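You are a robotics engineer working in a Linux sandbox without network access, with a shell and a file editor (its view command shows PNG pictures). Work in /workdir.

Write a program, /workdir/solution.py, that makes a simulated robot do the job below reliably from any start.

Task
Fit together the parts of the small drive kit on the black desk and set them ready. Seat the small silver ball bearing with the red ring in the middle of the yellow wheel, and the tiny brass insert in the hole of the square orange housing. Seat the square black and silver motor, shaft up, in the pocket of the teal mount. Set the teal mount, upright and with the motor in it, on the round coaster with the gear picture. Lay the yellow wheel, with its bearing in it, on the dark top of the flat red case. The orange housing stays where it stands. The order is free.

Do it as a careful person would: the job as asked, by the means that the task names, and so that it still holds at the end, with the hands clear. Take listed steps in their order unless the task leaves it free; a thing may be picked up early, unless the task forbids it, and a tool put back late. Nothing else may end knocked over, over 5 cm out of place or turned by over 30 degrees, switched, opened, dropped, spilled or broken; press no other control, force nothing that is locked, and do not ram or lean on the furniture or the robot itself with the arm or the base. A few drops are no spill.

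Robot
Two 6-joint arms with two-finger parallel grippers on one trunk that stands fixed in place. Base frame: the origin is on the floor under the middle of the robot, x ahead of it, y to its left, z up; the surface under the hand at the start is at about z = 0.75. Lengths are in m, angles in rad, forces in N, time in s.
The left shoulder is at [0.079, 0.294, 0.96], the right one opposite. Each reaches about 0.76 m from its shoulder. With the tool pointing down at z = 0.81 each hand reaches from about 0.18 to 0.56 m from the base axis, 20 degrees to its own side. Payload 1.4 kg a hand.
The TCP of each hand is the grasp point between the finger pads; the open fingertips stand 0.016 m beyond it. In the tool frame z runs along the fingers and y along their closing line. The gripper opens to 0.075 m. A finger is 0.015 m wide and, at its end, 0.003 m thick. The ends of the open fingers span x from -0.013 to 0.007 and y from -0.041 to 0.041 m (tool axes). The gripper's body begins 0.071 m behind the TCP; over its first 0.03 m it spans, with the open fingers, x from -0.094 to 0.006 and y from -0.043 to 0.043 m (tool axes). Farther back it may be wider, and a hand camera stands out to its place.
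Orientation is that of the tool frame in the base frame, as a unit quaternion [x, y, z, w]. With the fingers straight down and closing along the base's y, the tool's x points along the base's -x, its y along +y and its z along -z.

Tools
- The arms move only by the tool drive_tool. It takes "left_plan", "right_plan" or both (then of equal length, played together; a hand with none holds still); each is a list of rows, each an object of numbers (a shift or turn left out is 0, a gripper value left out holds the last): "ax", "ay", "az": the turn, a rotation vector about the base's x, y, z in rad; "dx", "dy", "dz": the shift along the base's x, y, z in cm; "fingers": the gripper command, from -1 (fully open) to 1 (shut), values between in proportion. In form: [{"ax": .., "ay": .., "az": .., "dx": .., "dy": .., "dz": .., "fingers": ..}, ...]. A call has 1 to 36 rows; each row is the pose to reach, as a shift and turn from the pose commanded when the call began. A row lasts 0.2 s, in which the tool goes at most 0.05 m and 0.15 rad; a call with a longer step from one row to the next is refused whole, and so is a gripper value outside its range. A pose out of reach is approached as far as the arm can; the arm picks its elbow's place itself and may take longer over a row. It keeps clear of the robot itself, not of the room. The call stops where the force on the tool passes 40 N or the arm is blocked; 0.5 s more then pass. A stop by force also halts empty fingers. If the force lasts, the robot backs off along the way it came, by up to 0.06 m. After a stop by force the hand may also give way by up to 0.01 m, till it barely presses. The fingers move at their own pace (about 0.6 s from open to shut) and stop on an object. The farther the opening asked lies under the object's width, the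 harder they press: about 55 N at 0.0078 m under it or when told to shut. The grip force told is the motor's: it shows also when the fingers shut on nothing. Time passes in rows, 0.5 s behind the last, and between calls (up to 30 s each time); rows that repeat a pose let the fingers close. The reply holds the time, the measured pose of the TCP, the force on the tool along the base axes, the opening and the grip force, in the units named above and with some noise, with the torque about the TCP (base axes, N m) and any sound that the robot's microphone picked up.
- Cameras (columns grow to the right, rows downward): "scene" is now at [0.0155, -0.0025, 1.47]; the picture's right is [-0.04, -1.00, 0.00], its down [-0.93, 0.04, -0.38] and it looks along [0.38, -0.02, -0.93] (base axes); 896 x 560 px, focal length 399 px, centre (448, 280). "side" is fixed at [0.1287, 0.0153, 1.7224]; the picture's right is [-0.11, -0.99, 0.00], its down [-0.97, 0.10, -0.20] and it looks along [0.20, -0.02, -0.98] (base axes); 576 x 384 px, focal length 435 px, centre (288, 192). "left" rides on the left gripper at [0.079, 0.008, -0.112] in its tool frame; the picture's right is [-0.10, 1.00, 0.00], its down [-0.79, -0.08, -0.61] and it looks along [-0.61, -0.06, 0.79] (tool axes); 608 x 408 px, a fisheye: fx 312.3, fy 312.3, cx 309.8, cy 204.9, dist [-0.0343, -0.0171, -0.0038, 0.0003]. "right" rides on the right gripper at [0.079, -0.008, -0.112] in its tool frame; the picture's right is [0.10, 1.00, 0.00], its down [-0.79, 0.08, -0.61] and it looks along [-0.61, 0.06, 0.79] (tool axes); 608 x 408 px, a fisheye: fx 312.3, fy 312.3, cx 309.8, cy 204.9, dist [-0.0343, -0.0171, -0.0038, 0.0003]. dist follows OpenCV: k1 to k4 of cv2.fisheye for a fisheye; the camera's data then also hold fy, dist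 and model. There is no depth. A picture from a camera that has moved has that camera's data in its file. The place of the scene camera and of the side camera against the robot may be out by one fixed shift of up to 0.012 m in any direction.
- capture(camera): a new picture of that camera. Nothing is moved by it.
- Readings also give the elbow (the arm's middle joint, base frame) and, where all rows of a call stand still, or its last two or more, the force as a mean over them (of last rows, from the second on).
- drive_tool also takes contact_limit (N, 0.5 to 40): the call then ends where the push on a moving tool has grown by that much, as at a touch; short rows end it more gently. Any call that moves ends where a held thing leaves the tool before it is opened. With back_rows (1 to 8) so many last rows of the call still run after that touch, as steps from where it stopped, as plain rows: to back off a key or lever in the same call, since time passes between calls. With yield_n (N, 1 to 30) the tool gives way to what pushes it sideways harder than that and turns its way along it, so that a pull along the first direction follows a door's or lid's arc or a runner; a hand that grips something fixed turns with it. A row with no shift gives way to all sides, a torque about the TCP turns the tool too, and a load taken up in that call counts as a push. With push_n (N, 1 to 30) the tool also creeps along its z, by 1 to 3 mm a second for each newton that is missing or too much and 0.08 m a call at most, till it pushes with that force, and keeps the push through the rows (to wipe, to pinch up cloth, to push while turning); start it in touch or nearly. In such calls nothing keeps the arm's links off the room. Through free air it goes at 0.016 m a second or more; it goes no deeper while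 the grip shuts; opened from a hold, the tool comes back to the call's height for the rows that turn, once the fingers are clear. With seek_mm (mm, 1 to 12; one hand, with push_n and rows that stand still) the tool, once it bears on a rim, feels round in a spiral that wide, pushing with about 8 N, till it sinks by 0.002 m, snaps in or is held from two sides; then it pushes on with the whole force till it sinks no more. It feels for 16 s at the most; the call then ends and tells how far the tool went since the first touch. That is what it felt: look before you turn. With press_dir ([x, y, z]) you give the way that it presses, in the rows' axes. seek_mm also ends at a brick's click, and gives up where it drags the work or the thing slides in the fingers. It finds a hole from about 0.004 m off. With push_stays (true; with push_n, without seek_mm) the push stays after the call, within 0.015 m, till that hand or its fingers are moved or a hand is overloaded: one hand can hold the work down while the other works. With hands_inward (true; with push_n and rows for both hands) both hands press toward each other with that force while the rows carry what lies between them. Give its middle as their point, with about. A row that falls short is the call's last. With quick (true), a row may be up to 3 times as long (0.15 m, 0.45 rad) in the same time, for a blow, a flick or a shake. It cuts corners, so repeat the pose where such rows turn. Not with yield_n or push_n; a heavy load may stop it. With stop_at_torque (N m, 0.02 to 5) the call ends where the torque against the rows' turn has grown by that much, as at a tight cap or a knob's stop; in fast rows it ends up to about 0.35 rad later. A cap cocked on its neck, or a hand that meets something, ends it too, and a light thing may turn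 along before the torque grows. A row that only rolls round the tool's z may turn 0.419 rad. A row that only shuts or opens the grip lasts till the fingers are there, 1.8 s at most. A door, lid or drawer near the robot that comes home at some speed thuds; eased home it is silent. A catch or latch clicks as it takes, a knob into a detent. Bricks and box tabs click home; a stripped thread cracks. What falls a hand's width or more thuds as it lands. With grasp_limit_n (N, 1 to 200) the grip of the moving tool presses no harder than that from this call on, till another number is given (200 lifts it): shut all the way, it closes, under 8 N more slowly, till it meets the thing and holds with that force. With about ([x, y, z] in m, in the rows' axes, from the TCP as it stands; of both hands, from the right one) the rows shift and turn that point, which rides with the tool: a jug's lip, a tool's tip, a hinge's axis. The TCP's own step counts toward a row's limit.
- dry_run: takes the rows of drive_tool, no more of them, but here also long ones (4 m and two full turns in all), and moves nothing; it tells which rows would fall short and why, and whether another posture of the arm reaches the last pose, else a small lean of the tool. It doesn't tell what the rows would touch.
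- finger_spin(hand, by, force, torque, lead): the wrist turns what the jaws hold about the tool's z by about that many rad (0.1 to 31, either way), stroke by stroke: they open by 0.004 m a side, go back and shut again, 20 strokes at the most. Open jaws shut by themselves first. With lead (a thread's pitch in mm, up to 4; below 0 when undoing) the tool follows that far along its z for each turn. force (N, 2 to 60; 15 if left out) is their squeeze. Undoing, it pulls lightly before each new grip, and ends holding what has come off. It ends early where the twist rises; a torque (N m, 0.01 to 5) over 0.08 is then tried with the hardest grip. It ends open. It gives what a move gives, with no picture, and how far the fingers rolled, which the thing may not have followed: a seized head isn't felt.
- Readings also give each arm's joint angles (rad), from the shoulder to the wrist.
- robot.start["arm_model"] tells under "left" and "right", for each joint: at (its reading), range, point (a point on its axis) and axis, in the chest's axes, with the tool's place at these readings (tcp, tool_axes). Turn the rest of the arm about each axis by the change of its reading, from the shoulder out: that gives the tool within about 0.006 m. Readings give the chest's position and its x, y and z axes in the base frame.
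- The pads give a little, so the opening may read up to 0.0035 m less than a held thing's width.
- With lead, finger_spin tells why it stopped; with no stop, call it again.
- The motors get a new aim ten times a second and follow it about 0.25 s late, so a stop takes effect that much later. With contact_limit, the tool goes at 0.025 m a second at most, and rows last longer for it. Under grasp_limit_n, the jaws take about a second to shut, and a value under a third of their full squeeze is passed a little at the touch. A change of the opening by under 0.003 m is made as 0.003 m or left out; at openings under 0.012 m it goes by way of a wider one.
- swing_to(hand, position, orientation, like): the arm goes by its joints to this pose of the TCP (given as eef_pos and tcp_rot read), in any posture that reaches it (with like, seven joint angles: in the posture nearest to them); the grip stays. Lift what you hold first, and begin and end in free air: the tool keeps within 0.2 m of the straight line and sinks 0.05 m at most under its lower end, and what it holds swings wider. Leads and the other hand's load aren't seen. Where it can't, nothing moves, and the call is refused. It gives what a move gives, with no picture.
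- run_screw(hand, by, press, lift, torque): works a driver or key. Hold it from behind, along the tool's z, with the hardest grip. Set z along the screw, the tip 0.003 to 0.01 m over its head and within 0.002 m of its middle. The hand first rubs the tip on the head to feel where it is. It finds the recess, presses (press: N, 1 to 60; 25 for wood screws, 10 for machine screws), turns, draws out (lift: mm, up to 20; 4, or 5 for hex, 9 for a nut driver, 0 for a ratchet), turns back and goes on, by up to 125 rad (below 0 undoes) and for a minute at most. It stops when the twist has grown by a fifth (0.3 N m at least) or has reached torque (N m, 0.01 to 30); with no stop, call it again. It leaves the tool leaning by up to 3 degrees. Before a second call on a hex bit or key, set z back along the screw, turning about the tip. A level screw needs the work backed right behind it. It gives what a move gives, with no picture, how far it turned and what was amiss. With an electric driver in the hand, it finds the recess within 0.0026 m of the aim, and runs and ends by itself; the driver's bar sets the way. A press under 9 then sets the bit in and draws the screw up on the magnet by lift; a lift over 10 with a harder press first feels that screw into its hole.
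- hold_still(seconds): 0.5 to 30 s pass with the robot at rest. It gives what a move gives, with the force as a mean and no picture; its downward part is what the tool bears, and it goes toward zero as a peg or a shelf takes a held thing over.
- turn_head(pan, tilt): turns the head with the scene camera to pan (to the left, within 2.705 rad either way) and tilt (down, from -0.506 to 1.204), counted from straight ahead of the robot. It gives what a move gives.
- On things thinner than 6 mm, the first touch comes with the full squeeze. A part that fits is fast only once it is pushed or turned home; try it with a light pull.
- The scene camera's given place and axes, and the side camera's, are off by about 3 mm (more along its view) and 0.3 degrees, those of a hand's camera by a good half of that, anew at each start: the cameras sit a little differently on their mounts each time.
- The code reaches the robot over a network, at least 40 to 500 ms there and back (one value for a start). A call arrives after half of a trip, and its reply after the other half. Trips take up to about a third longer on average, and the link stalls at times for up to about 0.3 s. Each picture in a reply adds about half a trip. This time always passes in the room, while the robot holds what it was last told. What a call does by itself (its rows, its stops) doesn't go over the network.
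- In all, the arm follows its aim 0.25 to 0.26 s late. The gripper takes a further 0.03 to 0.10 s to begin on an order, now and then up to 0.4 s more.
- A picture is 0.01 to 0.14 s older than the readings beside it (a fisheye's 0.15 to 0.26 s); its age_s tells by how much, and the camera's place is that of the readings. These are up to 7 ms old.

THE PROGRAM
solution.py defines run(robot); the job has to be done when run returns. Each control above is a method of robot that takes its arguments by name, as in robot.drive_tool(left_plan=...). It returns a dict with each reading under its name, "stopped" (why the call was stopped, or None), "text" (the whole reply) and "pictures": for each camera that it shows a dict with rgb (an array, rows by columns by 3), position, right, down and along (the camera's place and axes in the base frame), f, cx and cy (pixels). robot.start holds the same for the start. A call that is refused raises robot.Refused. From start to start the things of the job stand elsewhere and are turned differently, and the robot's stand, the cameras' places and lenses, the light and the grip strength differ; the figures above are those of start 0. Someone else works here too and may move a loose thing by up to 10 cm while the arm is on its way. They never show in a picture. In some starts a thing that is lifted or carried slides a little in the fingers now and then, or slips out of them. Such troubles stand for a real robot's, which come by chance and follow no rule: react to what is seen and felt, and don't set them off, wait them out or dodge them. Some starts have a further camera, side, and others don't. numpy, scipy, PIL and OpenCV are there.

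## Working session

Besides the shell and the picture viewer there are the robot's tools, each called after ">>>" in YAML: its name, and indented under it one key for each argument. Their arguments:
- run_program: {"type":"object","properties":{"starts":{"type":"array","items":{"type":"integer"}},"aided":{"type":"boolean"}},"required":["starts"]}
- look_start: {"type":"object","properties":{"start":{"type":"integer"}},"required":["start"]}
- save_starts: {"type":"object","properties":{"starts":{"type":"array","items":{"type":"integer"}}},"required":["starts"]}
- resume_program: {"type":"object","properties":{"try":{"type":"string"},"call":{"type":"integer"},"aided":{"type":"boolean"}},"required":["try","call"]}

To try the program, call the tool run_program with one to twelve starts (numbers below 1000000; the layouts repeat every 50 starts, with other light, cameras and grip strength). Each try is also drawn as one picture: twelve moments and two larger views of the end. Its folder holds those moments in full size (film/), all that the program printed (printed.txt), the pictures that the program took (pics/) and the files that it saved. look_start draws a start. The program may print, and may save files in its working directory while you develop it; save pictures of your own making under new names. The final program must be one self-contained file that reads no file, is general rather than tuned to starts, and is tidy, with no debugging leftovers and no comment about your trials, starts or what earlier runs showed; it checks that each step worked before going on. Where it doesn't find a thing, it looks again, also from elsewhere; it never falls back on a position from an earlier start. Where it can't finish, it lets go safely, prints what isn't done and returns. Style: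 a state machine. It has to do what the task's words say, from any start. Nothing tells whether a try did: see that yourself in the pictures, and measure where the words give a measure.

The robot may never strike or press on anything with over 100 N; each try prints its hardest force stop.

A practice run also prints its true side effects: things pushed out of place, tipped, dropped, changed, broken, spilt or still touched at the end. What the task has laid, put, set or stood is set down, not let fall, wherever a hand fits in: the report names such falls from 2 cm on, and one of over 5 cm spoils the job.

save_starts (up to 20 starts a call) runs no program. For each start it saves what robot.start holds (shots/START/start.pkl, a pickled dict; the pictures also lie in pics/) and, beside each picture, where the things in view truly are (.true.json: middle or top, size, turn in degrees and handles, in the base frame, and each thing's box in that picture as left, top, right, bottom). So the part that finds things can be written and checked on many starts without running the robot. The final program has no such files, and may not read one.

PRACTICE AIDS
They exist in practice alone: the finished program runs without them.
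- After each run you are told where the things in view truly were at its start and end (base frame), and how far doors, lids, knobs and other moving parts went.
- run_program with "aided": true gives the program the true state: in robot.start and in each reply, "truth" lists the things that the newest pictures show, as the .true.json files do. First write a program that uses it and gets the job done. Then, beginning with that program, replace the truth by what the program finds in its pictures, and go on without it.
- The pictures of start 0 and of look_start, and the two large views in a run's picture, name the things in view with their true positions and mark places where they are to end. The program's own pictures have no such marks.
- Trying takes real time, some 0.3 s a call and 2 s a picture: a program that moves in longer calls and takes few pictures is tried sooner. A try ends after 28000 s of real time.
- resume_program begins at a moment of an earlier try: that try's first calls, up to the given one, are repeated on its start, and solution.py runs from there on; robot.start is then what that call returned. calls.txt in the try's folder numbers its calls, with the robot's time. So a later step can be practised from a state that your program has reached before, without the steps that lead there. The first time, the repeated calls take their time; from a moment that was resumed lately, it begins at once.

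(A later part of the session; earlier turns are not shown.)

```bash
cd /workdir; for f in src/d_*.py src/e_*.py; do echo "#### $f"; cat $f; done | cut -c1-200 | head -c 29500
```

```text
#### src/d_arm.py
# ------------------------------------------------------------------------------ the arms

class Stopped(Exception):
    """A move ended early."""


class Arm:
    """Kinematics and motion of one arm. Joint values are those that the motors read."""

    JOINTS = [0, 1, 3, 4, 5, 6]
    STIFFNESS = np.array([80, 80, 80, 15, 10, 10.0])
    FRICTION = np.array([3, 11, 5.5, 4, 4.5, 5]) * 1e-3
    STRAIGHT_ELBOW = 0.6

    def __init__(self, robot, side):
        self.robot, self.side = robot, side
        model, chest = robot.start["arm_model"][side], np.array(robot.start["chest position"])
        self.q = self.rest = np.array(model["at"])[self.JOINTS]
        self.low, self.high = np.array(model["range"])[self.JOINTS].T + [[0.01], [-0.01]]
        self.low[2] = max(self.low[2], self.STRAIGHT_ELBOW)
        self.pivots = np.array(model["point"])[self.JOINTS] + chest
        self.axes = unit(np.array(model["axis"])[self.JOINTS])
        self.twists = [np.block([[skew(axis), np.cross(pivot, axis)[:, None]], [np.zeros((1, 4))]])
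                       for axis, pivot in zip(self.axes, self.pivots)]
        self.home = frame(Rotation.from_matrix(np.array(model["tool_axes"]).T).as_matrix(), model["tcp"] + chest)
        self.aim = self.home
        self.load = 0.0
        self.opening = robot.start[side + "_gripper_width"]
        told = View(side, robot.start["pictures"][side]).told
        self.mount = frame(self.home[:3, :3].T @ told[:3, :3], CAMERA_PLACES[side])
        self.camera_bias = (told - self.home @ self.mount)[:3, 3]
        self.finger_shift = np.zeros(3)
        self.finger_views = []

    def forward(self, q):
        """Tool poses, Jacobians and joint places for one or many postures."""
        pose = np.broadcast_to(np.eye(4), q.shape[:-1] + (4, 4))
        pivots, axes = [], []
        for k, twist in enumerate(self.twists):
            pivots.append(pose[..., :3, :3] @ self.pivots[k] + pose[..., :3, 3])
            axes.append(pose[..., :3, :3] @ self.axes[k])
            angle = (q[..., k] - self.rest[k])[..., None, None]
            pose = pose @ (np.eye(4) + np.sin(angle) * twist + (1 - np.cos(angle)) * (twist @ twist))
        pose, pivots, axes = pose @ self.home, np.stack(pivots, -2), np.stack(axes, -2)
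        jacobian = np.concatenate([np.cross(axes, pose[..., None, :3, 3] - pivots), axes], -1)
        return pose, np.swapaxes(jacobian, -1, -2), pivots

    def inverse(self, goals, offset=0.0, start=None):
        """The joint values whose sum with offset comes nearest to the goals, and the misses."""
        q = np.broadcast_to(self.rest if start is None else start, goals.shape[:-2] + (6,))
        weight = np.array([1, 1, 1, 0.15, 0.15, 0.15])
        for _ in range(40):
            pose, jacobian, _ = self.forward(q + offset)
            error = np.concatenate([(goals - pose)[..., :3, 3], turn_between(pose, goals)], -1) * weight
            miss = np.linalg.norm(error, axis=-1)
            rates, damping = np.swapaxes(jacobian, -1, -2) * weight, (1e-6 + 0.05 * miss ** 2)[..., None, None]
            for _ in range(2):
                normal = rates @ np.swapaxes(rates, -1, -2) + damping * np.eye(6)
                step = np.linalg.solve(normal, rates @ error[..., None])[..., 0]
                rates = rates * np.where(step < 0, q > self.low, q < self.high)[..., None]
            longest = np.abs(step).max(-1, keepdims=True)
            if longest.max() < 1e-6:
                break
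            q = np.clip(q + step * 0.4 / np.maximum(longest, 0.4), self.low, self.high)
        return q, miss

    def read(self, reply):
        """Takes the joint values from a reply, sharpened by the finer reading of the TCP."""
        q = np.array(reply[self.side + "_joint angles"])[self.JOINTS]
        pose, jacobian, _ = self.forward(q)
        self.q = q + np.linalg.pinv(jacobian[:3]) @ (reply[self.side + "_eef_pos"] - pose[:3, 3])
        self.opening = reply[self.side + "_gripper_width"]

    def at_rest(self, view):
        """Whether the hand's camera took its picture where the last reading puts it."""
        pose = shifted(view.told, -self.camera_bias) @ np.linalg.inv(self.mount)
        return np.linalg.norm((pose - self.forward(self.q)[0])[:3, 3]) < 1.3 * MM

    def sag(self, q, force):
        """How far the joints give under a downward force at the fingertips."""
        pose, jacobian, _ = self.forward(q)
        rise = jacobian[2] + np.cross(jacobian[3:].T, pose[:3, :3] @ TIP)[:, 2]
        return -force * rise / self.STIFFNESS

    def send(self, aims, opening=None):
        """Drives through commanded poses, in as many rows as the limits of a row need."""
        poses = [self.aim]
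        for aim in aims:
            length = max(np.linalg.norm((aim - poses[-1])[:3, 3]) / 0.045,
                         np.linalg.norm(turn_between(poses[-1], aim)) / 0.13)
            poses.extend(between(poses[-1], aim, max(1, math.ceil(length))))
        grip = {} if opening is None else {"fingers": float(np.clip(1 - 2 * opening / OPEN, -1, 1))}
        for first in range(1, len(poses), 36):
            rows = [dict(zip(("dx", "dy", "dz", "ax", "ay", "az"),
                             np.r_[100 * (pose - self.aim)[:3, 3], turn_between(self.aim, pose)].tolist()), **grip)
                    for pose in poses[first:first + 36]]
            reply = self.robot.drive_tool(**{self.side + "_plan": rows})
            self.read(reply)
            if reply["stopped"]:
                self.aim = self.forward(self.q)[0]
                raise Stopped(reply["stopped"])
            self.aim = poses[first + len(rows) - 1]

    def follow(self, path, opening=None):
        """Moves through postures in free air, each joint commanded ahead by its friction and sag."""
        lead = self.inverse(self.aim, start=self.q)[0] - self.q + self.sag(self.q, self.load)
        lead, last, commands = np.clip(lead, -self.FRICTION, self.FRICTION), self.q, []
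        for q in path:
            moving = np.abs(q - last) > 1.5e-3
            lead, last = np.where(moving, np.sign(q - last) * self.FRICTION, lead), np.where(moving, q, last)
            commands.append(q + lead - self.sag(q, self.load))
        self.send(self.forward(np.clip(commands + commands[-1:], self.low, self.high))[0], opening)
        believed = self.inverse(self.aim, start=self.q)[0] + 0.4 * (self.q - path[-1])
        self.aim = self.forward(believed)[0]

    def nudge(self, shift):
        """Shifts the command without turning it, which the joints follow most finely."""
        count = 2 + int(np.linalg.norm(shift) / (4 * MM))
        goal = shifted(self.aim, shift)
        self.send([*between(self.aim, goal, count), goal])

    def grip(self, opening):
        """Moves the fingers. The joints are commanded to where they stand, since under strain they creep."""
        self.send([self.forward(self.q - self.sag(self.q, self.load))[0]] * 2, opening)

    def find_fingers(self, view):
        """Measures where the wide open fingers truly are against the camera, from their outline."""
        if len(self.finger_views) >= 6 or self.opening < OPEN - 5 * MM:
            return
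        self.finger_views.append((view.contrast(), both_fingers(FINGER_OUTLINE, self.opening)))
        to_camera, shift = np.linalg.inv(self.mount), np.zeros(3)
        for pitch, count in ((1 * MM, 8), (0.4 * MM, 3), (0.1 * MM, 4)):
            steps = np.arange(-count, count + 1) * pitch
            trials = shift + np.stack(np.meshgrid(steps, steps, steps), -1).reshape(-1, 3)
            score = sum(view.sample(contrast, view.image(mapped(to_camera, outline + trials[:, None]))).sum(1)
                        for contrast, outline in self.finger_views)
            shift = trials[score.argmax()]
        self.finger_shift = shift


#### src/e_world.py
# ------------------------------------------------------------------- what is where (filter)

LOST = "lost"
LEVEL, TOPPLED = np.cos(np.radians([2.5, 30]))
Level = namedtuple("Level", "centre reach")


class World:
    """A Kalman filter over the poses of the things and the errors of the hands and cameras.

    A thing's pose is kept in the frame of its parent: the room (None), a hand or another
    thing; the parent of a thing that has to be searched for is LOST. Jacobians give the twist
    (velocity at the origin, turn) for a change of the state.
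    """

    DRIFT = np.array([2.5 * MM] * 3 + [0.005] * 3)
    JOLT = [3 * MM] * 3 + [0.015] * 3
    BACKLASH = np.array([1.2, 0.6, 0.6, 1.0, 1.0, 2.0]) * 1e-3
    FIXED_CAMERA = [7 * MM] * 3 + [0.006] * 3
    HAND = [0.035] * 6 + [5 * MM] * 3 + list(DRIFT)

    def __init__(self, arms):
        self.arms = arms
        spreads = {"scene": self.FIXED_CAMERA, "side": self.FIXED_CAMERA, "left": self.HAND, "right": self.HAND,
                   **{name: [0.0] * 6 for name in SHAPES}}
        ends = np.cumsum([len(spread) for spread in spreads.values()])
        self.slots = {name: np.arange(end - len(spreads[name]), end) for name, end in zip(spreads, ends)}
        self.state = np.zeros(ends[-1])
        self.covariance = np.diag(np.concatenate(list(spreads.values())) ** 2)
        self.local, self.parent = {}, dict.fromkeys(SHAPES, LOST)
        self.last_look = {side: arm.home for side, arm in arms.items()}

    # Poses.

    @staticmethod
    def lever(axes, place):
        return np.block([[axes, skew(place) @ axes], [np.zeros((3, 3)), axes]])

    def hand(self, side, q):
        """The true tool poses for joint readings."""
        error = self.state[self.slots[side]]
        pose = self.arms[side].forward(q + error[:6])[0]
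        return frame(turn(error[12:]) @ pose[..., :3, :3], pose[..., :3, 3] + pose[..., :3, :3] @ error[6:9] + error[9:12])

    def joints(self, side, poses, start=None):
        """The joint readings for true tool poses, and by how much they miss them."""
        error = self.state[self.slots[side]]
        axes = turn(-error[12:]) @ poses[..., :3, :3]
        return self.arms[side].inverse(frame(axes, poses[..., :3, 3] - axes @ error[6:9] - error[9:12]), error[:6], start)

    def locate(self, name):
        """The pose of a thing or hand in the base frame, and its Jacobian."""
        jacobian = np.zeros((6, len(self.state)))
        if name is None:
            return np.eye(4), jacobian
        slot = self.slots[name]
        if name in SIDES:
            q = self.arms[name].q
            pose, rates = self.hand(name, q), self.arms[name].forward(q + self.state[slot[:6]])[1]
            jacobian[:, slot] = self.lever(np.eye(3), pose[:3, 3]) @ np.c_[rates, np.pad(pose[:3, :3], ((0, 3), (0, 0))), np.eye(6)]
            return pose, jacobian
        base, jacobian = self.locate(self.parent[name])
        pose = base @ self.corrected(self.local[name], slot)
        jacobian[:, slot] = self.lever(base[:3, :3], pose[:3, 3])
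        return pose, jacobian

    def corrected(self, pose, slot):
        return frame(turn(self.state[slot[3:]]) @ pose[:3, :3], pose[:3, 3] + self.state[slot[:3]])

    def pose(self, name):
        return self.locate(name)[0]

    def relative(self, name, to):
        return np.linalg.inv(self.pose(to)) @ self.pose(name)

    def aim_camera(self, view):
        """Gives the view its true pose and what the robot hides in it; returns the Jacobian."""
        if view.camera in SIDES:
            pose, jacobian = self.locate(view.camera)
            view.pose = pose @ self.arms[view.camera].mount
            view.blocks = self.fingers(view.camera, pose, self.arms[view.camera].opening)
            return jacobian
        slot, jacobian = self.slots[view.camera], np.zeros((6, len(self.state)))
        view.pose = self.corrected(view.told, slot)
        view.blocks = view.blocks or [block for side in SIDES for block in self.limbs(side)]
        jacobian[:, slot] = self.lever(np.eye(3), view.eye)
        return jacobian

    def fingers(self, side, pose, opening):
        """The solids of the fingers and the palm of a hand at this pose."""
        shifts = self.arms[side].finger_shift + np.outer((0.5, -0.5, 0), (0, opening, 0))
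        return [(solid, shifted(pose, pose[:3, :3] @ shift)) for solid, shift in zip(FINGER_SOLIDS + [PALM_SOLID], shifts)]

    def limbs(self, side):
        pivots = self.arms[side].forward(self.arms[side].q)[2]
        links = [Solid((pivots[ends, None] + 0.04 * CUBE).reshape(-1, 3)) for ends in ([1, 2], [2, 3], [3, 4, 5])]
        hand = self.pose(side)
        return [(link, np.eye(4)) for link in links] + [(HAND_SOLID, hand)] + self.fingers(side, hand, self.arms[side].opening)

    def family(self, name):
        """The thing or hand with all that rides on it."""
        return [name] + [member for child, parent in self.parent.items() if parent == name for member in self.family(child)]

    def known(self):
        return [name for root in (None, *SIDES) for name in self.family(root)[1:]]

    def solids(self, but=()):
        poses = {name: self.pose(name) for name in self.known() if name not in but}
        return [(solid, pose) for name, pose in poses.items() for solid in SHAPES[name].solids]

    def settled(self, name, pose, margin):
        """How a thing would rest on the desk and on the things under it, if these were wider by margin."""
        middle = np.r_[pose[:2, 3], DESK]
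        sole = mapped(upright(middle, yaw_of(pose)), SHAPES[name].sole)
        points = [sole, [middle - UP]]
        for solid, where in self.solids(self.family(name)):
            tops = sole + (mapped(where, solid.corners)[:, 2].max() - DESK) * UP
            points.append(tops[solid.distance(where, tops - 3.5 * MM * UP) < margin])
        hull = Solid(np.vstack(points) - middle)
        heights = np.where(hull.normals[2] > 0.01, hull.offsets / np.maximum(hull.normals[2], 0.01), np.inf)
        return leaning(middle + heights.min() * UP, hull.normals[:, heights.argmin()]) @ upright(np.zeros(3), yaw_of(pose))

    # Changes.

    def put(self, name, local, spread, parent=None):
        """Starts a thing afresh at a pose in its parent's frame."""
        slot = self.slots[name]
        self.local[name], self.parent[name] = local, parent
        self.state[slot] = self.covariance[slot] = self.covariance[:, slot] = 0
        self.loosen(name, spread)

    def loosen(self, name, spread, pivot=(0, 0, 0)):
        """Makes a thing's pose less certain by these shifts, and these turns about a pivot."""
        slot, moves = self.slots[name], self.lever(np.eye(3), pivot) * spread
        self.covariance[np.ix_(slot, slot)] += moves @ moves.T

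    def loosen_riders(self, name):
        for rider in self.family(name)[1:]:
            self.loosen(rider, (1 * MM, 1 * MM, 0, 0, 0, 0.03))

    def stand(self, name, pose):
        """Starts a thing where it was found. If it touches another, it may lean on that one."""
        self.put(name, pose, (4 * MM, 4 * MM, 0, 0, 0, 0.08))
        self.loosen_riders(name)
        tipped = self.settled(name, pose, 2 * MM)
        if tipped[2, 2] < LEVEL:
            base = SHAPES[name].base @ tipped[:3, :3].T
            self.loosen(name, (0, 0, 0.5 * MM, 0.07, 0.07, 0), base[base[:, 2].argmin()])

    def attach(self, name, parent):
        """Lets a thing ride on another parent from now on."""
        (pose, jacobian), (base, base_jacobian) = self.locate(name), self.locate(parent)
        slot, change = self.slots[name], np.eye(len(self.state))
        change[slot] = np.linalg.solve(self.lever(base[:3, :3], pose[:3, 3]), jacobian - base_jacobian)
        self.covariance = change @ self.covariance @ change.T
        self.local[name], self.parent[name], self.state[slot] = np.linalg.inv(base) @ pose, parent, 0

    def slide_along_sight(self, name, side, rise):
        """Corrects a held thing's height by touch, so that it stays where the hand's camera sees it."""
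        local, up = self.relative(name, side), self.pose(side)[2, :3]
        sight = mapped(local, SHAPES[name].top * UP)[0] - self.arms[side].mount[:3, 3]
        self.local[name] = shifted(self.local[name], sight * rise / (sight @ up))

    def drift(self, side):
        """A hand's error wanders as it moves from one picture to the next."""
        pose, rates, _ = self.arms[side].forward(self.arms[side].q)
        way = np.linalg.norm((pose - self.last_look[side])[:3, 3]) + 0.1 * np.linalg.norm(turn_between(self.last_look[side], pose))
        slot, kept = self.slots[side][9:], math.exp(-way / 0.8)
        self.state[slot] *= kept
        self.covariance[slot] *= kept
        self.covariance[:, slot] *= kept
        self.covariance[np.ix_(slot, slot)] += np.diag(self.DRIFT ** 2 * (1 - kept ** 2)) + rates * self.BACKLASH ** 2 @ rates.T
        self.last_look[side] = pose

    def jolt(self, side):
        """Allows for a jump of a hand's error, as when a joint falls through its play."""
        slot = self.slots[side][9:]
        self.covariance[slot, slot] += np.square(self.JOLT)

    def posterior(self, prior, information, pull):
        """The state and covariance after measurements that were linearised at the present state."""
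        covariance = np.linalg.solve(np.eye(len(prior)) + self.covariance @ information, self.covariance)
        return prior + covariance @ (pull + information @ (self.state - prior)), (covariance + covariance.T) / 2

    # Matching models to a picture.

    def obstacles(self, name, place):
        """The solids that may hide a thing whose foot is at this place."""
        return [(solid, pose) for solid, pose in self.solids(self.family(name))
                if mapped(pose, solid.corners)[:, 2].max() > place[2] + 4 * MM]

    def setting(self, name, pose):
        """What may hide a thing at this pose, its riders included, and the conditions that its edges go by."""
        at_host = HOSTS.get(name) in self.known() and np.hypot(*(pose - self.pose(HOSTS[name]))[:2, 3]) < 14 * MM
        riders = [(solid, pose @ self.corrected(self.local[rider], self.slots[rider]))
                  for rider in SHAPES if self.parent[rider] == name for solid in SHAPES[rider].solids]
        return self.obstacles(name, pose[:3, 3]) + riders, ["at" if at_host else "apart"] + ["empty"] * (not riders)

    def outline(self, view, name):
        pose = self.pose(name)
        return view.outline(SHAPES[name], pose, *self.setting(name, pose))

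    def match(self, view, name, pose, reach, yaws):
        """Slides and turns a thing's outline; gives the score, the shift in pixels and the turn."""
        shape, best = SHAPES[name], (0.0, np.zeros(2), 0.0)
        size = shape.radius * view.scale(pose[:3, 3])
        blur, setting = 0.9 if reach < 6 or size < 30 else 1.8, self.setting(name, pose)
        for yaw in yaws:
            outline = view.outline(shape, pose @ upright(np.zeros(3), yaw), *setting)
            if len(outline.index) >= 10 and outline.share > 0.3:
                score, shift = view.slide(shape, outline, reach, blur)
                best = max(best, (score, shift, yaw), key=lambda found: found[0])
        return best

    def allow_sliding(self, view, name):
        """Loosens a held thing in the fingers, the more the farther its picture has shifted."""
        self.aim_camera(view)
        pose = self.pose(name)
        score, shift, _ = self.match(view, name, pose, 14, [0.0])
        way = 0.1 * MM + 2 * (score > 0.55) * max(0, np.abs(shift).max() - 1) / view.scale(pose[:3, 3])
        self.loosen(name, (way, 0, way, 0, min(0.08, SHAPES[name].radius * (0.5 + way / MM)), 0))

    def match_all(self, view, covariance):
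        """Each thing's best match near where it is expected, as weighted measurements."""
        camera, found = self.aim_camera(view), {}
        for name in self.known():
            pose, jacobian = self.locate(name)
            middle = pose[:3, 3] + pose[:3, 2] * SHAPES[name].top
            rows = np.vstack([view.jacobian(middle[None])[0] @ np.c_[np.eye(3), -skew(middle)],
                              np.r_[0, 0, 0, pose[:3, 2]]]) @ (jacobian - camera)
            spread = np.sqrt(np.diag(rows @ covariance @ rows.T))
            count = min(3, int(2.5 * spread[2] / 0.07)) if SHAPES[name].period else 0
            score, shift, yaw = self.match(view, name, pose, 3.5 * spread[:2].max() + 3, 0.07 * np.arange(-count, count + 1))
            if score > 0.45:
                weight = np.array([1 / 1.2, 1 / 1.2, 1 / 0.04 if count else 0])
                found[name] = (rows * weight[:, None], np.r_[shift, yaw] * weight)
        return found

    def agreeing(self, found, prior):
        """Drops matches until the rest agree with each other and with the filter."""
        def misfit(names):
            if not names:
                return 0.0
            rows, offsets = (np.concatenate(column) for column in zip(*(found[name] for name in names)))
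            offsets = offsets + rows @ (self.state - prior)
            return offsets @ np.linalg.solve(rows @ self.covariance @ rows.T + np.eye(len(rows)), offsets)

        names = list(found)
        while names:
            fewer = min(([name for name in names if name != out] for out in names), key=misfit)
            if misfit(names) - misfit(fewer) < 18:
                break
            names = fewer
        return names

    def measure(self, view, name, camera, reach):
        """What a thing's edges tell the filter, and the share of them that lie where expected."""
        shape, outline = SHAPES[name], self.outline(view, name)
        if len(outline.index) < 8:
            return 0.0, 0.0, 0.0
        offset, strength = view.edges(shape, outline, reach)
        slope = np.einsum("ni,nij->nj", outline.normals, view.jacobian(outline.points))
        groups = shape.group[outline.index, None] == np.arange(len(shape.edges))
        swell = groups * np.hypot(0.15, 0.1 * MM * np.linalg.norm(slope, axis=1, keepdims=True))
        rows = np.c_[slope, np.cross(outline.points, slope), swell, 0.15 * outline.normals, offset]
        weight = strength ** 2 / (strength ** 2 + 25) / 0.5 ** 2 / (1 + (offset / (0.35 * reach)) ** 2)
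        sums = rows.T * weight @ rows
        bias = sums[6:-1]
        sums = sums - bias.T @ np.linalg.solve(bias[:, 6:-1] + np.eye(len(bias)), bias)
        jacobian = self.locate(name)[1] - camera
        return (jacobian.T @ sums[:6, :6] @ jacobian, jacobian.T @ sums[:6, -1],
                np.mean((strength > 0) & (np.abs(offset) < 1)))

    def observe(self, view):
        """Updates the filter from a picture. Tells for each thing in plain view if it was there."""
        if view.camera in SIDES:
            self.drift(view.camera)
        prior, covariance = self.state.copy(), self.covariance
        for _ in range(2):
            found = self.match_all(view, covariance)
            seen = self.agreeing(found, prior)
            rows = [found[name] for name in seen]
            self.state, covariance = self.posterior(prior, sum((a.T @ a for a, _ in rows), 0 * covariance),
                                                    sum((a.T @ b for a, b in rows), 0 * prior))
        for reach in (3.5, 2.5, 2, 2):
            camera = self.aim_camera(view)
            fits = {name: self.measure(view, name, camera, reach) for name in seen}
            if reach == 2:
                seen = [name for name in seen if fits[name][2] > 0.4]
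            self.state, covariance = self.posterior(prior, sum((fits[name][0] for name in seen), 0 * covariance),
                                                    sum((fits[name][1] for name in seen), 0 * prior))
        self.covariance = covariance
        self.aim_camera(view)
        seen = [name for name in seen
                if self.parent[name] != HOSTS.get(name, LOST) or SHAPES[name].fills(view, self.pose(name))]
        return {name: name in seen for name in self.known() if name in seen or (
            self.outline(view, name).share > 0.6 and unit(view.eye - self.pose(name)[:3, 3])[2] > STEEP)}

    def levels(self, name, near):
        """Where else than on the desk a thing may stand: at its goal, or on a wider thing near a place."""
        levels = []
        for other in set(self.family(None)[1:]) - set(self.family(name)):
            shape, place, step = SHAPES[other], self.pose(other)[:3, 3], GOALS.get((name, other))
            close = near is not None and np.hypot(*(place - near)[:2]) < shape.radius + 25 * MM
            if (step and step.seat == step.mouth) or (close and shape.radius > SHAPES[name].radius):
                levels.append(Level(place + shape.top * UP, 0.9 * shape.radius))
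            if step and step.seat < step.mouth and close:
                levels.append(Level(place + step.seat * UP, 0))
        return levels

    def fit(self, view, name, pose, slack, yaws):
        """The score and the pose of a thing's best match within slack of a pose and on its level."""
        score, shift, yaw = self.match(view, name, pose, 3 + slack * view.scale(pose[:3, 3]), yaws)
        rates = view.jacobian(mapped(pose, UP * SHAPES[name].top))[0, :, :2]
        return score, shifted(pose, np.r_[np.linalg.solve(rates, shift), 0]) @ upright(np.zeros(3), yaw)

    def search(self, view, name, level, wrong=()):
        """The best score and pose for a thing that stands on a level."""
        shape, best = SHAPES[name], (0.0, None)
        yaws = np.arange(0, shape.period, 0.2) if shape.period else [0.0]
        blobs = view.blobs(shape, *level, self.obstacles(name, level.centre)) if level.reach else [(level.centre, 1)]
        blobs = [(place, merit) for place, merit in blobs if all(np.linalg.norm(place - other) > 15 * MM for other in wrong)]
        fine = (-0.07, 0, 0.07) if shape.period else yaws
        for place, merit in blobs[:shape.CANDIDATES]:
            score, pose = self.fit(view, name, upright(place), 0.5 * shape.radius, yaws)
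            for _ in range(2 * (level.reach > 0)):
                tipped = self.settled(name, pose, -1.5 * MM)
                if TOPPLED < tipped[2, 2] < LEVEL:
                    score, pose = self.fit(view, name, tipped, 0.2 * shape.radius, fine)
            score, pose = self.fit(view, name, pose, 0, fine)
            best = max(best, (score * merit * shape.likeness(view, pose), pose), key=lambda found: found[0])
        return best
```

```bash
cd /workdir; cat src/f_plan.py
```

```text
# ------------------------------------------------------------------------------ planning

Plan = namedtuple("Plan", "cost side tilt heading")
Way = namedtuple("Way", "cost yaw corners")


def approach_opening(part):
    return min(OPEN, GRIPS[part].width + 20 * MM)


def release_opening(part):
    return GRIPS[part].width + 12 * MM


def keyed(step):
    """Whether the part goes into its host at quarter turns only."""
    return step.seat < step.mouth and SHAPES[step.part].period > 0


class Planner:
    """Chooses hands, tilts, headings and ways that are in reach and clear of everything.

    A hold is the pose of the tool in the frame of the part that it grips. Ground holds the places
    where things have stood on the desk. Tall things may stand behind the kit, so above HEADROOM
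    the hand stays in front of back, but for a narrow bay round a thing that lies farther off.
    """

    TILTS = np.radians([0, 8, 15, 20, 25, 30, 34, 38, -10, -20])
    HEADINGS = np.radians(np.arange(-180, 180, 15))
    QUARTERS = np.arange(4) * math.pi / 2
    PLATE_FRONT, PLATE_TOP = 0.16, 0.93
    HEADROOM = DESK + 0.08
    ABOVE = 14 * MM

    def __init__(self, world):
        self.world = world
        self.back = math.inf
        self.ground = []

    def grasp(self, side, part, heading, tilt, tips):
        """Tool poses that grip a part at this pose with the lowest fingertip corner tips over its foot."""
        axes, corner = tool_axes(heading, tilt), np.clip(tilt / 0.3, -1, 1) * (TIP_HALF - 1.5 * MM)
        tip = UP * (tips + (TIP_HALF - abs(corner)) * abs(math.sin(tilt)))
        place = tip - axes @ (TIP + self.world.arms[side].finger_shift + [corner, 0, 0])
        return leaning(part[:3, 3], part[:3, 2]) @ frame(axes, place)

    def target(self, step):
        return shifted(self.world.pose(step.host), step.spot)

    def release_height(self, side, step, hold):
        """The height of the part's foot in its host when it is seated or the fingertips are down."""
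        tips = mapped(hold, TIP + self.world.arms[side].finger_shift)[0, 2] - TIP_HALF * abs(hold[2, 0])
        return max(step.seat, step.mouth - tips)

    def clearance(self, side, q, poses, opening, but, load=None):
        """The least gap between the hand with its load and the things, the desk and the robot."""
        arm = self.world.arms[side]
        points = mapped(poses, both_fingers(FINGER_SKIN, opening) + arm.finger_shift)
        if load is not None:
            points = np.concatenate([points, load], 1)
        balls = np.concatenate([mapped(poses, HAND_BALLS[:, :3]), arm.forward(q)[2][:, 3:5]], 1)
        radii = np.r_[HAND_BALLS[:, 3], 0.05, 0.04]
        x, y, z = np.moveaxis(balls, -1, 0)
        back = self.back
        for name in self.world.known():
            place = self.world.pose(name)[:3, 3]
            back = np.maximum(back, place[0] + 35 * MM - np.maximum(0, np.abs(y - place[1]) - 60 * MM))
        room = np.minimum.reduce([z - DESK, np.maximum(x - self.PLATE_FRONT, z - self.PLATE_TOP),
                                  np.maximum(back - x, self.HEADROOM - z)])
        gap = (room - radii).min(1)
        points, radii = np.concatenate([points, balls], 1), np.r_[np.zeros(points.shape[1]), radii]
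        for solid, pose in self.world.solids(but):
            gap = np.minimum(gap, (solid.distance(pose, points) - radii).min(1))
        return gap

    def costs(self, side, poses, opening, but, load=None):
        """How awkward each pose is; inf where it is out of reach or in collision."""
        arm = self.world.arms[side]
        q, miss = self.world.joints(side, poses)
        margin = np.minimum(q - arm.low, arm.high - q).min(1)
        gap = self.clearance(side, q, poses, opening, but, load)
        cost = (10 * np.maximum(0, 0.15 - margin) + 100 * np.maximum(0, 12 * MM - gap)
                + 0.05 * q[:, 5] ** 2 + 2 * np.maximum(0, 1 - q[:, 2]) ** 2)
        return np.where((miss < 0.5 * MM) & (margin > 0.02) & (gap > 1.5 * MM), cost, np.inf)

    def placings(self, side, step, hold):
        """The costs and the part's yaws of the ways to put it in place with this hold, best first."""
        target, but, costs = self.target(step), self.world.family(step.part) + [step.host], []
        yaws = yaw_of(target) + self.QUARTERS if keyed(step) else self.HEADINGS
        for height in (self.release_height(side, step, hold), step.mouth + self.ABOVE):
            poses = upright(target[:3, 3] + UP * height, yaws)
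            costs.append(self.costs(side, poses @ hold, release_opening(step.part), but, mapped(poses, SHAPES[step.part].base)))
        return sorted(zip(np.maximum(*costs), yaws))

    def route(self, side, part, hold, start, goal):
        """A low, clear way for the held part between two tool poses, as a list of corners, or None."""
        load, but = mapped(np.linalg.inv(hold), SHAPES[part].base), self.world.family(part)
        across = unit(np.cross(UP, (goal - start)[:3, 3]))
        first, last = self.world.joints(side, np.array([start, goal]))[0]
        swing = self.world.arms[side].forward(first)[1][5] @ (last - first)
        swing += wrapped(yaw_of(goal) - yaw_of(start) - swing)
        for rise in np.array([0, 8, 16, 30, 45, 65]) * MM:
            end = shifted(goal, rise * UP)
            begin = shifted(start, (end - start)[2, 3] * UP)
            for aside in (0, 0.05, -0.05, 0.1, -0.1):
                middle = frame(turn(swing / 2 * UP) @ begin[:3, :3], (begin + end)[:3, 3] / 2 + aside * across)
                poses = np.vstack([between(begin, middle, 14), between(middle, end, 14)])
                q, miss = self.world.joints(side, poses)
                gap = self.clearance(side, q, poses, GRIPS[part].width, but, mapped(poses, load))
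                if miss.max() < 0.5 * MM and gap.min() > 9 * MM:
                    return [begin, middle, end]
        return None

    def way(self, side, step, hold, start, budget=math.inf):
        """The best way to take the part from the tool pose start to its place, if it costs less than budget."""
        for cost, yaw in self.placings(side, step, hold)[:3]:
            goal = upright(self.target(step)[:3, 3] + UP * (step.mouth + self.ABOVE), yaw) @ hold
            corners = cost < budget and self.route(side, step.part, hold, start, goal)
            if corners:
                return Way(cost, yaw, corners)
        return None

    def plan(self, step):
        """The least awkward way to pick the part for a step, or None."""
        part, square = self.world.pose(step.part), SHAPES[step.part].period > 0
        headings = yaw_of(part) + self.QUARTERS if square else self.HEADINGS
        best = Plan(math.inf, None, None, None)
        for tilt in self.TILTS:
            for side in SIDES:
                if abs(tilt) >= best.cost:
                    continue
                poses = self.grasp(side, part, headings, tilt, GRIPS[step.part].tips)
                costs = abs(tilt) + np.maximum(*(self.costs(side, shifted(poses, rise * UP), approach_opening(step.part), ())
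                                                 for rise in (0, 35 * MM)))
                for k in np.argsort(costs)[:1 + square]:
                    hold, budget = np.linalg.inv(part) @ poses[k], best.cost - costs[k] if costs[k] < best.cost else 0
                    way = budget and self.way(side, step, hold, poses[k], budget)
                    if way:
                        best = Plan(costs[k] + way.cost, side, tilt, headings[k])
        return best if best.side else None

    def viewpoint(self, side, place):
        """The cost and the pose from which the hand's camera best sees a place, and from a new side."""
        arm, hand = self.world.arms[side], self.world.pose(side)
        steps, eye = np.arange(-0.12, 0.13, 0.03), arm.mount[:3, 3]
        poses = np.array([frame(tool_axes(heading, tilt), (place[0] + x, place[1] + y, DESK + HOVER + TIP[2]))
                          for heading in (-1.2, -0.6, 0, 0.6, 1.2) for tilt in (0, 0.35) for x in steps for y in steps])
        local = mapped(np.linalg.inv(poses), place[None])[:, 0]
        clear = unit(local - eye) @ arm.mount[:3, 2] > 0.85
        for solid, pose in self.world.fingers(side, np.eye(4), OPEN):
            clear &= np.isinf(solid.entry(pose, eye, local, 12 * MM))
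        poses = poses[clear]
        sights = (poses @ arm.mount)[:, :3, 3] - place
        novelty = np.arccos(np.minimum(unit(sights) @ unit(mapped(hand, eye)[0] - place), 1))
        costs = (self.costs(side, poses, OPEN, ()) + 4 * np.linalg.norm(sights, axis=1) + 4 * np.maximum(0, 0.45 - novelty)
                 + 3 * np.maximum(0, 0.85 - unit(sights)[:, 2]) + 0.2 * np.linalg.norm(turn_between(hand, poses), axis=1))
        return costs.min(), poses[costs.argmin()]

    def to_desk(self, part, near):
        """Steps that take the part to roomy spots on the desk, the nearest first."""
        spots = np.array([(x, y, DESK) for x in np.arange(0.2, 0.7, 0.01) for y in np.arange(-0.35, 0.35, 0.01)])
        ground = np.array(self.ground + [near]) * (1 - UP) + DESK * UP
        desk = Solid((ground[:, None] + 6 * MM * CUBE).reshape(-1, 3))
        spots = spots[desk.distance(np.eye(4), spots) < 0]
        solids = self.world.solids(self.world.family(part))
        room = np.min([solid.distance(pose, spots + 4 * MM * UP) for solid, pose in solids], 0)
        merit = 4 * np.minimum(room, SHAPES[part].radius + 35 * MM) - np.linalg.norm(spots - near, axis=1)
        for _ in range(3):
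            spot = spots[merit.argmax()]
            merit[np.linalg.norm(spots - spot, axis=1) < 40 * MM] -= 1
            yield Step(part, None, 0.0, 0.0, 3 * MM, tuple(spot))
```

```bash
cd /workdir; cat src/g_job.py
```

```text
# ------------------------------------------------------------------------------- the job

class Job:
    """The state machine. Each state is a method that returns the next state."""

    PARK = {"left": (0.25, 0.42, 0.98), "right": (0.25, -0.42, 0.98)}
    WORK = Level(np.array([0.41, 0.0, DESK]), 0.33)
    MIDDLE = np.array([0.38, 0.0, DESK])
    HEAD_TILT = 1.05
    TRIES, GRASPS, LOWERINGS, STOPS = 10, 4, 12, 15

    def __init__(self, robot):
        self.robot = robot
        self.arms = {side: Arm(robot, side) for side in SIDES}
        self.world = World(self.arms)
        self.planner = Planner(self.world)
        self.checked, self.doubted, self.parked, self.shifted = set(), set(), set(), set()
        self.wrong = {name: [] for name in SHAPES}
        self.tries = dict.fromkeys(GRIPS, 0)
        self.step = self.plan = self.arm = self.view = self.yaw = self.origin = None
        self.grasps, self.lowerings, self.inspections, self.stops = 0, 0, 0, []
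        self.bias = np.zeros(3)

    def run(self):
        state = self.begin
        while state:
            try:
                state = state()
            except (Stopped, self.robot.Refused) as stop:
                self.stops.append(str(stop))
                state = self.recover if len(self.stops) < 2 * self.STOPS else self.report

    # Knowing.

    def undone(self):
        return [step for step in STEPS if step.part not in self.checked or self.world.parent[step.part] != step.host]

    def due(self):
        """The steps whose turn has come."""
        known, undone = self.world.known(), self.undone()
        return [step for step in undone if step.part in known and step.host in known
                and self.tries[step.part] < self.TRIES and all(other.host != step.part for other in undone)]

    def missing(self):
        return [name for name in SHAPES if self.world.parent[name] == LOST]

    def held(self):
        return self.step is not None and self.world.parent[self.step.part] in SIDES

    def gripping(self):
        return -4.5 * MM < self.arm.opening - GRIPS[self.step.part].width < 2 * MM

    def hand(self):
        return self.world.pose(self.arm.side)

    def hold(self):
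        return self.world.relative(self.arm.side, self.step.part)

    def in_target(self):
        """The part's foot against the middle of the place that it goes to."""
        return (self.world.pose(self.step.part) - self.planner.target(self.step))[:3, 3]

    def in_place(self):
        offset = self.in_target()
        return abs(offset[2] - self.step.seat) < 1 * MM + self.step.play and np.hypot(*offset[:2]) < 1 * MM + 3 * self.step.play

    # Seeing.

    def capture(self, camera):
        """A picture that was taken at rest."""
        for _ in range(3):
            view = View(camera, self.robot.capture(camera=camera)["pictures"][camera])
            if camera not in SIDES or self.arms[camera].at_rest(view):
                break
            self.arms[camera].read(self.robot.hold_still(seconds=0.5))
        return view

    def look(self, camera=None, view=None):
        """Takes in a picture; tells for each thing in plain view whether it is where it was."""
        camera, world = camera or self.arm.side, self.world
        self.view = view or self.capture(camera)
        if camera in SIDES and self.held():
            world.allow_sliding(self.view, self.step.part)
        elif camera in SIDES:
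            self.arms[camera].find_fingers(self.view)
        for name in world.known():
            if world.parent[name] not in SIDES:
                world.loosen(name, (0.1 * MM, 0.1 * MM, 0, 0, 0, 0.002))
        sight = world.observe(self.view)
        if camera in SIDES:
            if not self.shows(sight, None):
                world.jolt(camera)
                sight = world.observe(self.view)
            self.doubted = {name for name in SHAPES if not sight.get(name, name not in self.doubted)}
        return sight

    def shows(self, sight, name):
        """Whether a thing, or what rides on it, was seen in its place."""
        return any(sight.get(member) for member in self.world.family(name))

    def find(self, name, near=None):
        """Searches the last picture for a thing, all over the desk or near a place."""
        desk = self.WORK if near is None else Level(np.r_[near[:2], DESK], 0.13)
        finds = [self.world.search(self.view, name, level, self.wrong[name]) for level in [desk] + self.world.levels(name, near)]
        scores = [score - 0.05 * (k > 0) for k, (score, _) in enumerate(finds)]
        if max(scores) > (0.52 if self.view.camera in SIDES else 0.45):
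            self.checked -= set(self.world.family(name))
            self.doubted.add(name)
            self.world.stand(name, finds[np.argmax(scores)][1])
            return True
        return False

    def rule_out(self, name, place):
        """Gives a thing up as lost, and searches for it at that place no more."""
        self.world.parent[name] = LOST
        self.wrong[name].append(place)

    def scan(self, camera):
        """Takes a picture and searches it for whatever is missing or no longer in its place."""
        sight, world = self.look(camera), self.world
        found = False
        for name in SHAPES:
            if world.parent[name] == LOST:
                found |= not self.held() and self.find(name)
            elif sight.get(name) is False and world.parent[name] not in (*SIDES, HOSTS.get(name, LOST)):
                if self.find(name, world.pose(name)[:3, 3]):
                    found = True
                elif len(self.parked) == len(SIDES) and not self.shows(sight, name):
                    world.parent[name] = LOST
                    found |= self.find(name)
        if found:
            world.observe(self.view)

    def viewpoints(self):
        """Brings one camera after another to bear on the desk."""
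        if "side" in self.robot.start["pictures"]:
            yield "side"
        for pan, tilt in ((0.4, 1.1), (-0.4, 1.1), (0.0, self.HEAD_TILT)):
            self.robot.turn_head(pan=pan, tilt=tilt)
            yield "scene"
        for side, sign in zip(SIDES, (1, -1)):
            for x, y, tilt in ((0.3, 0.2, 0), (0.43, 0.2, 0.2), (0.43, 0.04, 0.2), (0.3, 0.04, 0)):
                self.travel(self.arms[side], frame(tool_axes(0, tilt), (x, sign * y, DESK + 0.13)), OPEN)
                yield side
            self.park()

    # Moving.

    def travel(self, arm, goal, opening=None):
        """A free move above all the things, straight in the joints."""
        target = self.world.joints(arm.side, goal)[0]
        count = 3 + math.ceil(np.abs(target - arm.q).max() / 0.09)
        share = (1 - np.cos(np.arange(1, count + 1) / count * math.pi)) / 2
        self.arm = arm
        self.parked.discard(arm.side)
        arm.follow(arm.q + share[:, None] * (target - arm.q), opening)

    def glide(self, *corners, pace=15 * MM):
        """A move along straight lines that starts and ends gently."""
        corners = [self.hand(), *corners]
        lengths = [np.linalg.norm((b - a)[:3, 3]) + 0.15 * np.linalg.norm(turn_between(a, b)) for a, b in zip(corners, corners[1:])]
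        poses = np.vstack([between(a, b, 1 + int(length / (0.5 * MM))) for a, b, length in zip(corners, corners[1:], lengths)])
        count = 2 + math.ceil(sum(lengths) / pace)
        share = (1 - np.cos(np.arange(1, count + 1) / count * math.pi)) / 2
        self.arm.follow(self.world.joints(self.arm.side, poses[np.rint(share * (len(poses) - 1)).astype(int)], self.arm.q)[0])

    def error(self, goal):
        """The way from the fingertips, or the held part's foot, to their place at a goal."""
        point = np.linalg.inv(self.hold())[:3, 3] if self.held() else TIP
        return mapped(goal, point)[0] - mapped(self.hand(), point)[0]

    def steer(self, goal, play, slack):
        """Comes to a goal to within play sideways and slack in height; soft joints may need some tries."""
        goal = self.world.hand(self.arm.side, self.world.joints(self.arm.side, goal, self.arm.q)[0])
        bias = np.zeros(3)
        for attempt in range(6):
            error = self.error(goal)
            beside = np.hypot(*error[:2]) > play or np.linalg.norm(turn_between(self.hand(), goal)) > 0.04
            if not beside and abs(error[2]) < slack:
                return
            if attempt and not beside and -6 * MM < error[2] < 0:
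                self.arm.nudge(error[2] * UP)
            else:
                self.glide(shifted(goal, bias))
                bias += 0.4 * np.clip(self.error(goal), -4 * MM, 4 * MM)

    def touch_down(self, floor, depth):
        """Lowers the held part till it bears lightly on a floor of that height, or sinks depth below it."""
        stalled = 0.0
        for _ in range(16):
            start = self.in_target()
            height = start[2] - floor
            if height < -depth or stalled > (4 * MM if height < 2 * MM else 14 * MM):
                return
            sink = np.clip(height + 2.5 * MM, 2.5 * MM, 6 * MM)
            self.arm.nudge(-sink * UP)
            gone = start - self.in_target()
            stalled = stalled + sink - gone[2] + np.hypot(*gone[:2]) if gone[2] < 0.4 * sink else 0.0

    def rise(self):
        """Goes straight up until the fingertips are above all the things."""
        hand = self.hand()
        lack = DESK + HOVER - mapped(hand, TIP)[0, 2]
        if lack > 4 * MM:
            self.glide(shifted(hand, lack * UP))

    def park(self):
        for side in SIDES:
            if side not in self.parked:
                self.arm = self.arms[side]
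                self.rise()
                self.travel(self.arm, frame(tool_axes(0, 0), self.PARK[side]), OPEN)
                self.parked.add(side)

    def visit(self, place):
        """Takes a hand's camera to a new view of a place."""
        self.rise()
        views = {side: self.planner.viewpoint(side, place) for side in SIDES}
        side = min(SIDES, key=lambda side: views[side][0] + 0.5 * (side in self.parked))
        if views[side][0] < math.inf:
            if side != self.arm.side:
                self.park()
            self.travel(self.arms[side], views[side][1], OPEN)

    def over_part(self, height):
        """The tool pose that grips the part, raised by height."""
        part, heading = self.world.pose(self.step.part), self.plan.heading
        if SHAPES[self.step.part].period:
            heading += wrapped(yaw_of(part) - heading, math.pi / 2)
        return self.planner.grasp(self.arm.side, part, heading, self.plan.tilt, GRIPS[self.step.part].tips + height)

    def over_host(self, height):
        """The tool pose that holds the part upright with its foot that high in the host."""
        target, yaw = self.planner.target(self.step), self.yaw
        if keyed(self.step):
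            yaw += wrapped(yaw_of(target) - yaw, math.pi / 2)
        return upright(target[:3, 3] + height * UP + self.bias, yaw) @ self.hold()

    # States.

    def begin(self):
        """Finds the things, and learns from the first pictures where the hands truly are."""
        self.robot.turn_head(pan=0.0, tilt=self.HEAD_TILT)
        self.park()
        self.scan("scene")
        for side, arm in self.arms.items():
            posture, arm.q = arm.q, arm.rest
            self.look(side, View(side, self.robot.start["pictures"][side]))
            arm.q = posture
        return self.look_around if self.missing() else self.choose

    def survey(self):
        """With the hands out of the way, finds whatever is new or has been moved."""
        self.park()
        self.scan("scene")
        return self.look_around if self.missing() else self.choose

    def look_around(self):
        """Searches from other viewpoints; at last it doubts the places that it has ruled out."""
        for camera in self.viewpoints():
            self.scan(camera)
            if not self.missing():
                break
        self.park()
        self.robot.turn_head(pan=0.0, tilt=self.HEAD_TILT)
        ruled_out = [name for name in self.missing() if self.wrong[name]]
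        for name in ruled_out:
            self.wrong[name].clear()
        return self.survey if ruled_out else self.choose

    def choose(self):
        """Takes the first step whose turn has come and that a hand can do."""
        world, planner = self.world, self.planner
        if not self.due() or len(self.stops) > self.STOPS:
            return self.report
        places = {name: world.pose(name)[:3, 3] for name in world.known() if world.parent[name] is None}
        planner.ground += [place for name, place in places.items() if name not in self.doubted]
        if planner.back == math.inf:
            planner.back = max((place[0] for name, place in places.items() if name not in GRIPS), default=0.45) + 0.045
        for self.step in self.due():
            placed = self.in_place()
            self.plan = None if placed else planner.plan(self.step)
            if placed or self.plan:
                self.tries[self.step.part] += 1
                return self.check if placed else self.approach
        return self.inspect if self.doubted & set(places) else self.make_way

    def inspect(self):
        """No step can be done as things seem to stand: looks closely at one that is in doubt."""
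        name = next(name for name in self.world.known() if name in self.doubted and self.world.parent[name] is None)
        place = self.world.pose(name)[:3, 3]
        self.visit(place + SHAPES[name].top * UP)
        if self.look().get(name) is False and self.inspections < self.TRIES:
            self.rule_out(name, place)
        self.inspections += 1
        self.doubted.discard(name)
        return self.survey if self.inspections < 2 * self.TRIES else self.make_way

    def make_way(self):
        """Takes a part or host that no hand can serve where it stands to a better spot."""
        for name in (name for step in self.due() for name in step[:2] if name in GRIPS and name not in self.shifted):
            for self.step in self.planner.to_desk(name, self.MIDDLE):
                self.plan = self.planner.plan(self.step)
                if self.plan:
                    self.shifted.add(name)
                    return self.approach
        return self.report

    def approach(self):
        """Comes down to just over the part, picture by picture."""
        if self.plan.side != self.arm.side:
            self.park()
        self.arm, part = self.arms[self.plan.side], self.step.part
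        self.travel(self.arm, self.over_part(HOVER - GRIPS[part].tips), OPEN)
        if not self.shows(self.look(), part):
            return self.seek
        self.arm.grip(approach_opening(part))
        top = SHAPES[part].top - GRIPS[part].tips
        for height, play in ((top + 30 * MM, 4 * MM), (top + 7 * MM, 2 * MM)):
            self.steer(self.over_part(height), play, 3 * MM)
            if not self.shows(self.look(), part):
                return self.seek
        self.grasps = 0
        return self.close_in

    def close_in(self):
        """Brings the open fingers to both sides of the part."""
        leeway = GRIPS[self.step.part].leeway
        for _ in range(4):
            self.steer(self.over_part(0), 1.5 * MM, 0.6 * leeway)
            self.look()
            error = self.error(self.over_part(0))
            if np.hypot(*error[:2]) < 2 * MM and abs(error[2]) < 0.8 * leeway:
                break
        return self.grasp

    def seek(self):
        """The part is not where it should be: lets go, and searches round there from two sides."""
        part, world = self.step.part, self.world
        place = world.pose(part)[:3, 3]
        world.parent[part], self.arm.load = LOST, 0.0
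        self.arm.grip(max(self.arm.opening, approach_opening(part)))
        self.rise()
        self.arm.grip(OPEN)
        for again in (False, True):
            if again:
                self.visit(np.r_[place[:2], DESK])
            self.look()
            if self.find(part, place) and self.shows(world.observe(self.view), part):
                return self.survey
            world.parent[part] = LOST
        self.rule_out(part, place)
        return self.survey

    def grasp(self):
        """Shuts the fingers, which centre the part; takes it anew if they have come too high or low on it."""
        part, arm, world = self.step.part, self.arm, self.world
        self.origin, parent = world.pose(part)[:3, 3], world.parent[part]
        arm.grip(0)
        if not self.gripping():
            if self.tries[part] > 2:
                self.wrong[part].append(self.origin)
            return self.seek
        askew = abs(self.error(self.over_part(0))[2]) > GRIPS[part].leeway
        world.attach(part, arm.side)
        world.local[part][1, 3] = arm.finger_shift[1]
        self.grasps += 1
        if askew and self.grasps < self.GRASPS:
            arm.grip(approach_opening(part))
            world.attach(part, parent)
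            world.loosen(part, (1 * MM, 1 * MM, 0, 0, 0, 0.03))
            return self.close_in
        world.loosen(part, (0.5 * MM, 1 * MM, 0.2 * MM, 0.02, 0.01, 0.03))
        self.checked -= set(world.family(part))
        self.lowerings, self.bias = 0, np.zeros(3)
        self.look()
        arm.load = sum(GRIPS[name].weight for name in world.family(part))
        self.glide(shifted(self.hand(), 14 * MM * UP), pace=6 * MM)
        return self.carry

    def carry(self):
        """Takes the part on a low way to just over its place."""
        self.look()
        self.scan("scene")
        way = self.planner.way(self.arm.side, self.step, self.hold(), self.hand())
        if not way:
            return self.put_down
        self.yaw = way.yaw
        self.steer(way.corners[0], 6 * MM, 4 * MM)
        self.glide(*way.corners[1:])
        return self.align

    def align(self):
        """Comes down to just over the mouth, picture by picture."""
        step = self.step
        for gap in (5, 4, 4, 4):
            if not self.look().get(step.host, step.host is None):
                return self.seek_host
            offset = self.in_target()
            aside = np.hypot(*offset[:2])
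            if aside < 1 * MM + step.play and offset[2] < step.mouth + 7 * MM:
                break
            self.glide(self.over_host(step.mouth + gap * MM + min(aside, 8 * MM) / 2))
        return self.lower

    def seek_host(self):
        """The host is not where it was seen: searches for it with the part in hand."""
        host, place = self.step.host, self.world.pose(self.step.host)[:3, 3]
        self.lowerings += 1
        if not (self.find(host, place) and self.world.observe(self.view).get(host)):
            self.scan("scene")
        moved = np.linalg.norm(self.world.pose(host)[:3, 3] - place) > 1 * MM
        if self.lowerings < (self.LOWERINGS if moved else 3):
            return self.carry
        if self.tries[self.step.part] > 1:
            self.rule_out(host, place)
        return self.put_down

    def lower(self):
        """Lets the part into the mouth; if it lands on the rim, learns from that and lifts it again."""
        step = self.step
        self.glide(self.over_host(step.mouth + 1.5 * MM), self.over_host(max(step.seat, step.mouth - 1.5 * MM)), pace=3 * MM)
        if step.seat == step.mouth:
            return self.release
        self.touch_down(step.mouth, 2.5 * MM)
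        self.world.loosen(step.host, (0.5 * MM, 0.5 * MM, 0, 0, 0, 0.01))
        self.look()
        offset = self.in_target()
        if step.mouth - offset[2] > (1.2 * MM if np.hypot(*offset[:2]) < 0.8 * step.play else 1.8 * MM):
            return self.release
        self.bias -= 0.3 * np.clip(offset, -2 * MM, 2 * MM) * (1 - UP)
        self.world.slide_along_sight(step.part, self.arm.side, step.mouth - offset[2])
        self.lowerings += 1
        self.glide(shifted(self.hand(), 10 * MM * UP))
        return self.align if self.lowerings < self.LOWERINGS else self.put_down

    def put_down(self):
        """Turns to a spot on the desk, when the part can't be put in place as it is held."""
        part = self.step.part
        self.lowerings += 1
        for self.step in self.planner.to_desk(part, self.origin):
            if self.lowerings < 2 * self.LOWERINGS and self.planner.way(self.arm.side, self.step, self.hold(), self.hand()):
                return self.carry
        self.step = self.step._replace(spot=(*self.world.pose(part)[:2, 3], DESK))
        self.yaw = yaw_of(self.world.pose(part))
        return self.align

    def release(self):
        """Sets the part right down, lets go and draws the fingers up."""
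        step, arm = self.step, self.arm
        self.touch_down(self.planner.release_height(arm.side, step, self.hold()), 4 * MM)
        arm.load = 0.0
        arm.grip(release_opening(step.part))
        self.world.attach(step.part, step.host)
        self.glide(shifted(self.hand(), 20 * MM * UP), pace=8 * MM)
        return self.check

    def check(self):
        """Sees from two sides whether the part is home, and whether its rider still is."""
        step, world = self.step, self.world
        local = world.relative(step.part, step.host)
        world.put(step.part, upright((*local[:2, 3], step.spot[2] + step.seat), yaw_of(local)),
                  (2 * MM, 2 * MM, min(3 * MM, step.mouth - step.seat), 0.04, 0.04, 0.05), step.host)
        if step.host and world.parent[step.host] is None:
            world.loosen(step.host, (2 * MM, 2 * MM, 0, 0, 0, 0.04))
        world.loosen_riders(step.part)
        riders, seen = world.family(step.part)[1:], 0
        for attempt in range(3):
            if attempt or self.arm.side in self.parked:
                self.visit(world.pose(step.part)[:3, 3] + SHAPES[step.part].top * UP)
            sight = self.look()
            self.checked.update(rider for rider in riders if sight.get(rider))
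            seen += self.shows(sight, step.part)
            if seen == 2:
                break
        if not seen:
            return self.seek
        if self.in_place():
            self.checked.add(step.part)
        return self.survey

    def recover(self):
        """After a move that ended early: sees if the part is still held, and draws back."""
        if self.held() and ("left the tool" in self.stops[-1] or not self.gripping()):
            return self.seek
        self.glide(shifted(self.hand(), 20 * MM * UP))
        if not self.held():
            return self.survey
        return self.put_down if len(self.stops) > self.STOPS else self.carry

    def report(self):
        """Lets go, if it still holds something, clears the desk of the hands and tells how the job stands."""
        with contextlib.suppress(Stopped, self.robot.Refused):
            if self.held():
                self.arm.grip(release_opening(self.step.part))
            self.park()
        undone = self.undone()
        for step in undone:
            print(f"Not done: the {step.part} is not {'in' if step.seat < step.mouth else 'on'} the {step.host}.")
        if not undone:
            print("The kit is fitted together and set ready.")
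        return None


def run(robot):
    Job(robot).run()
```

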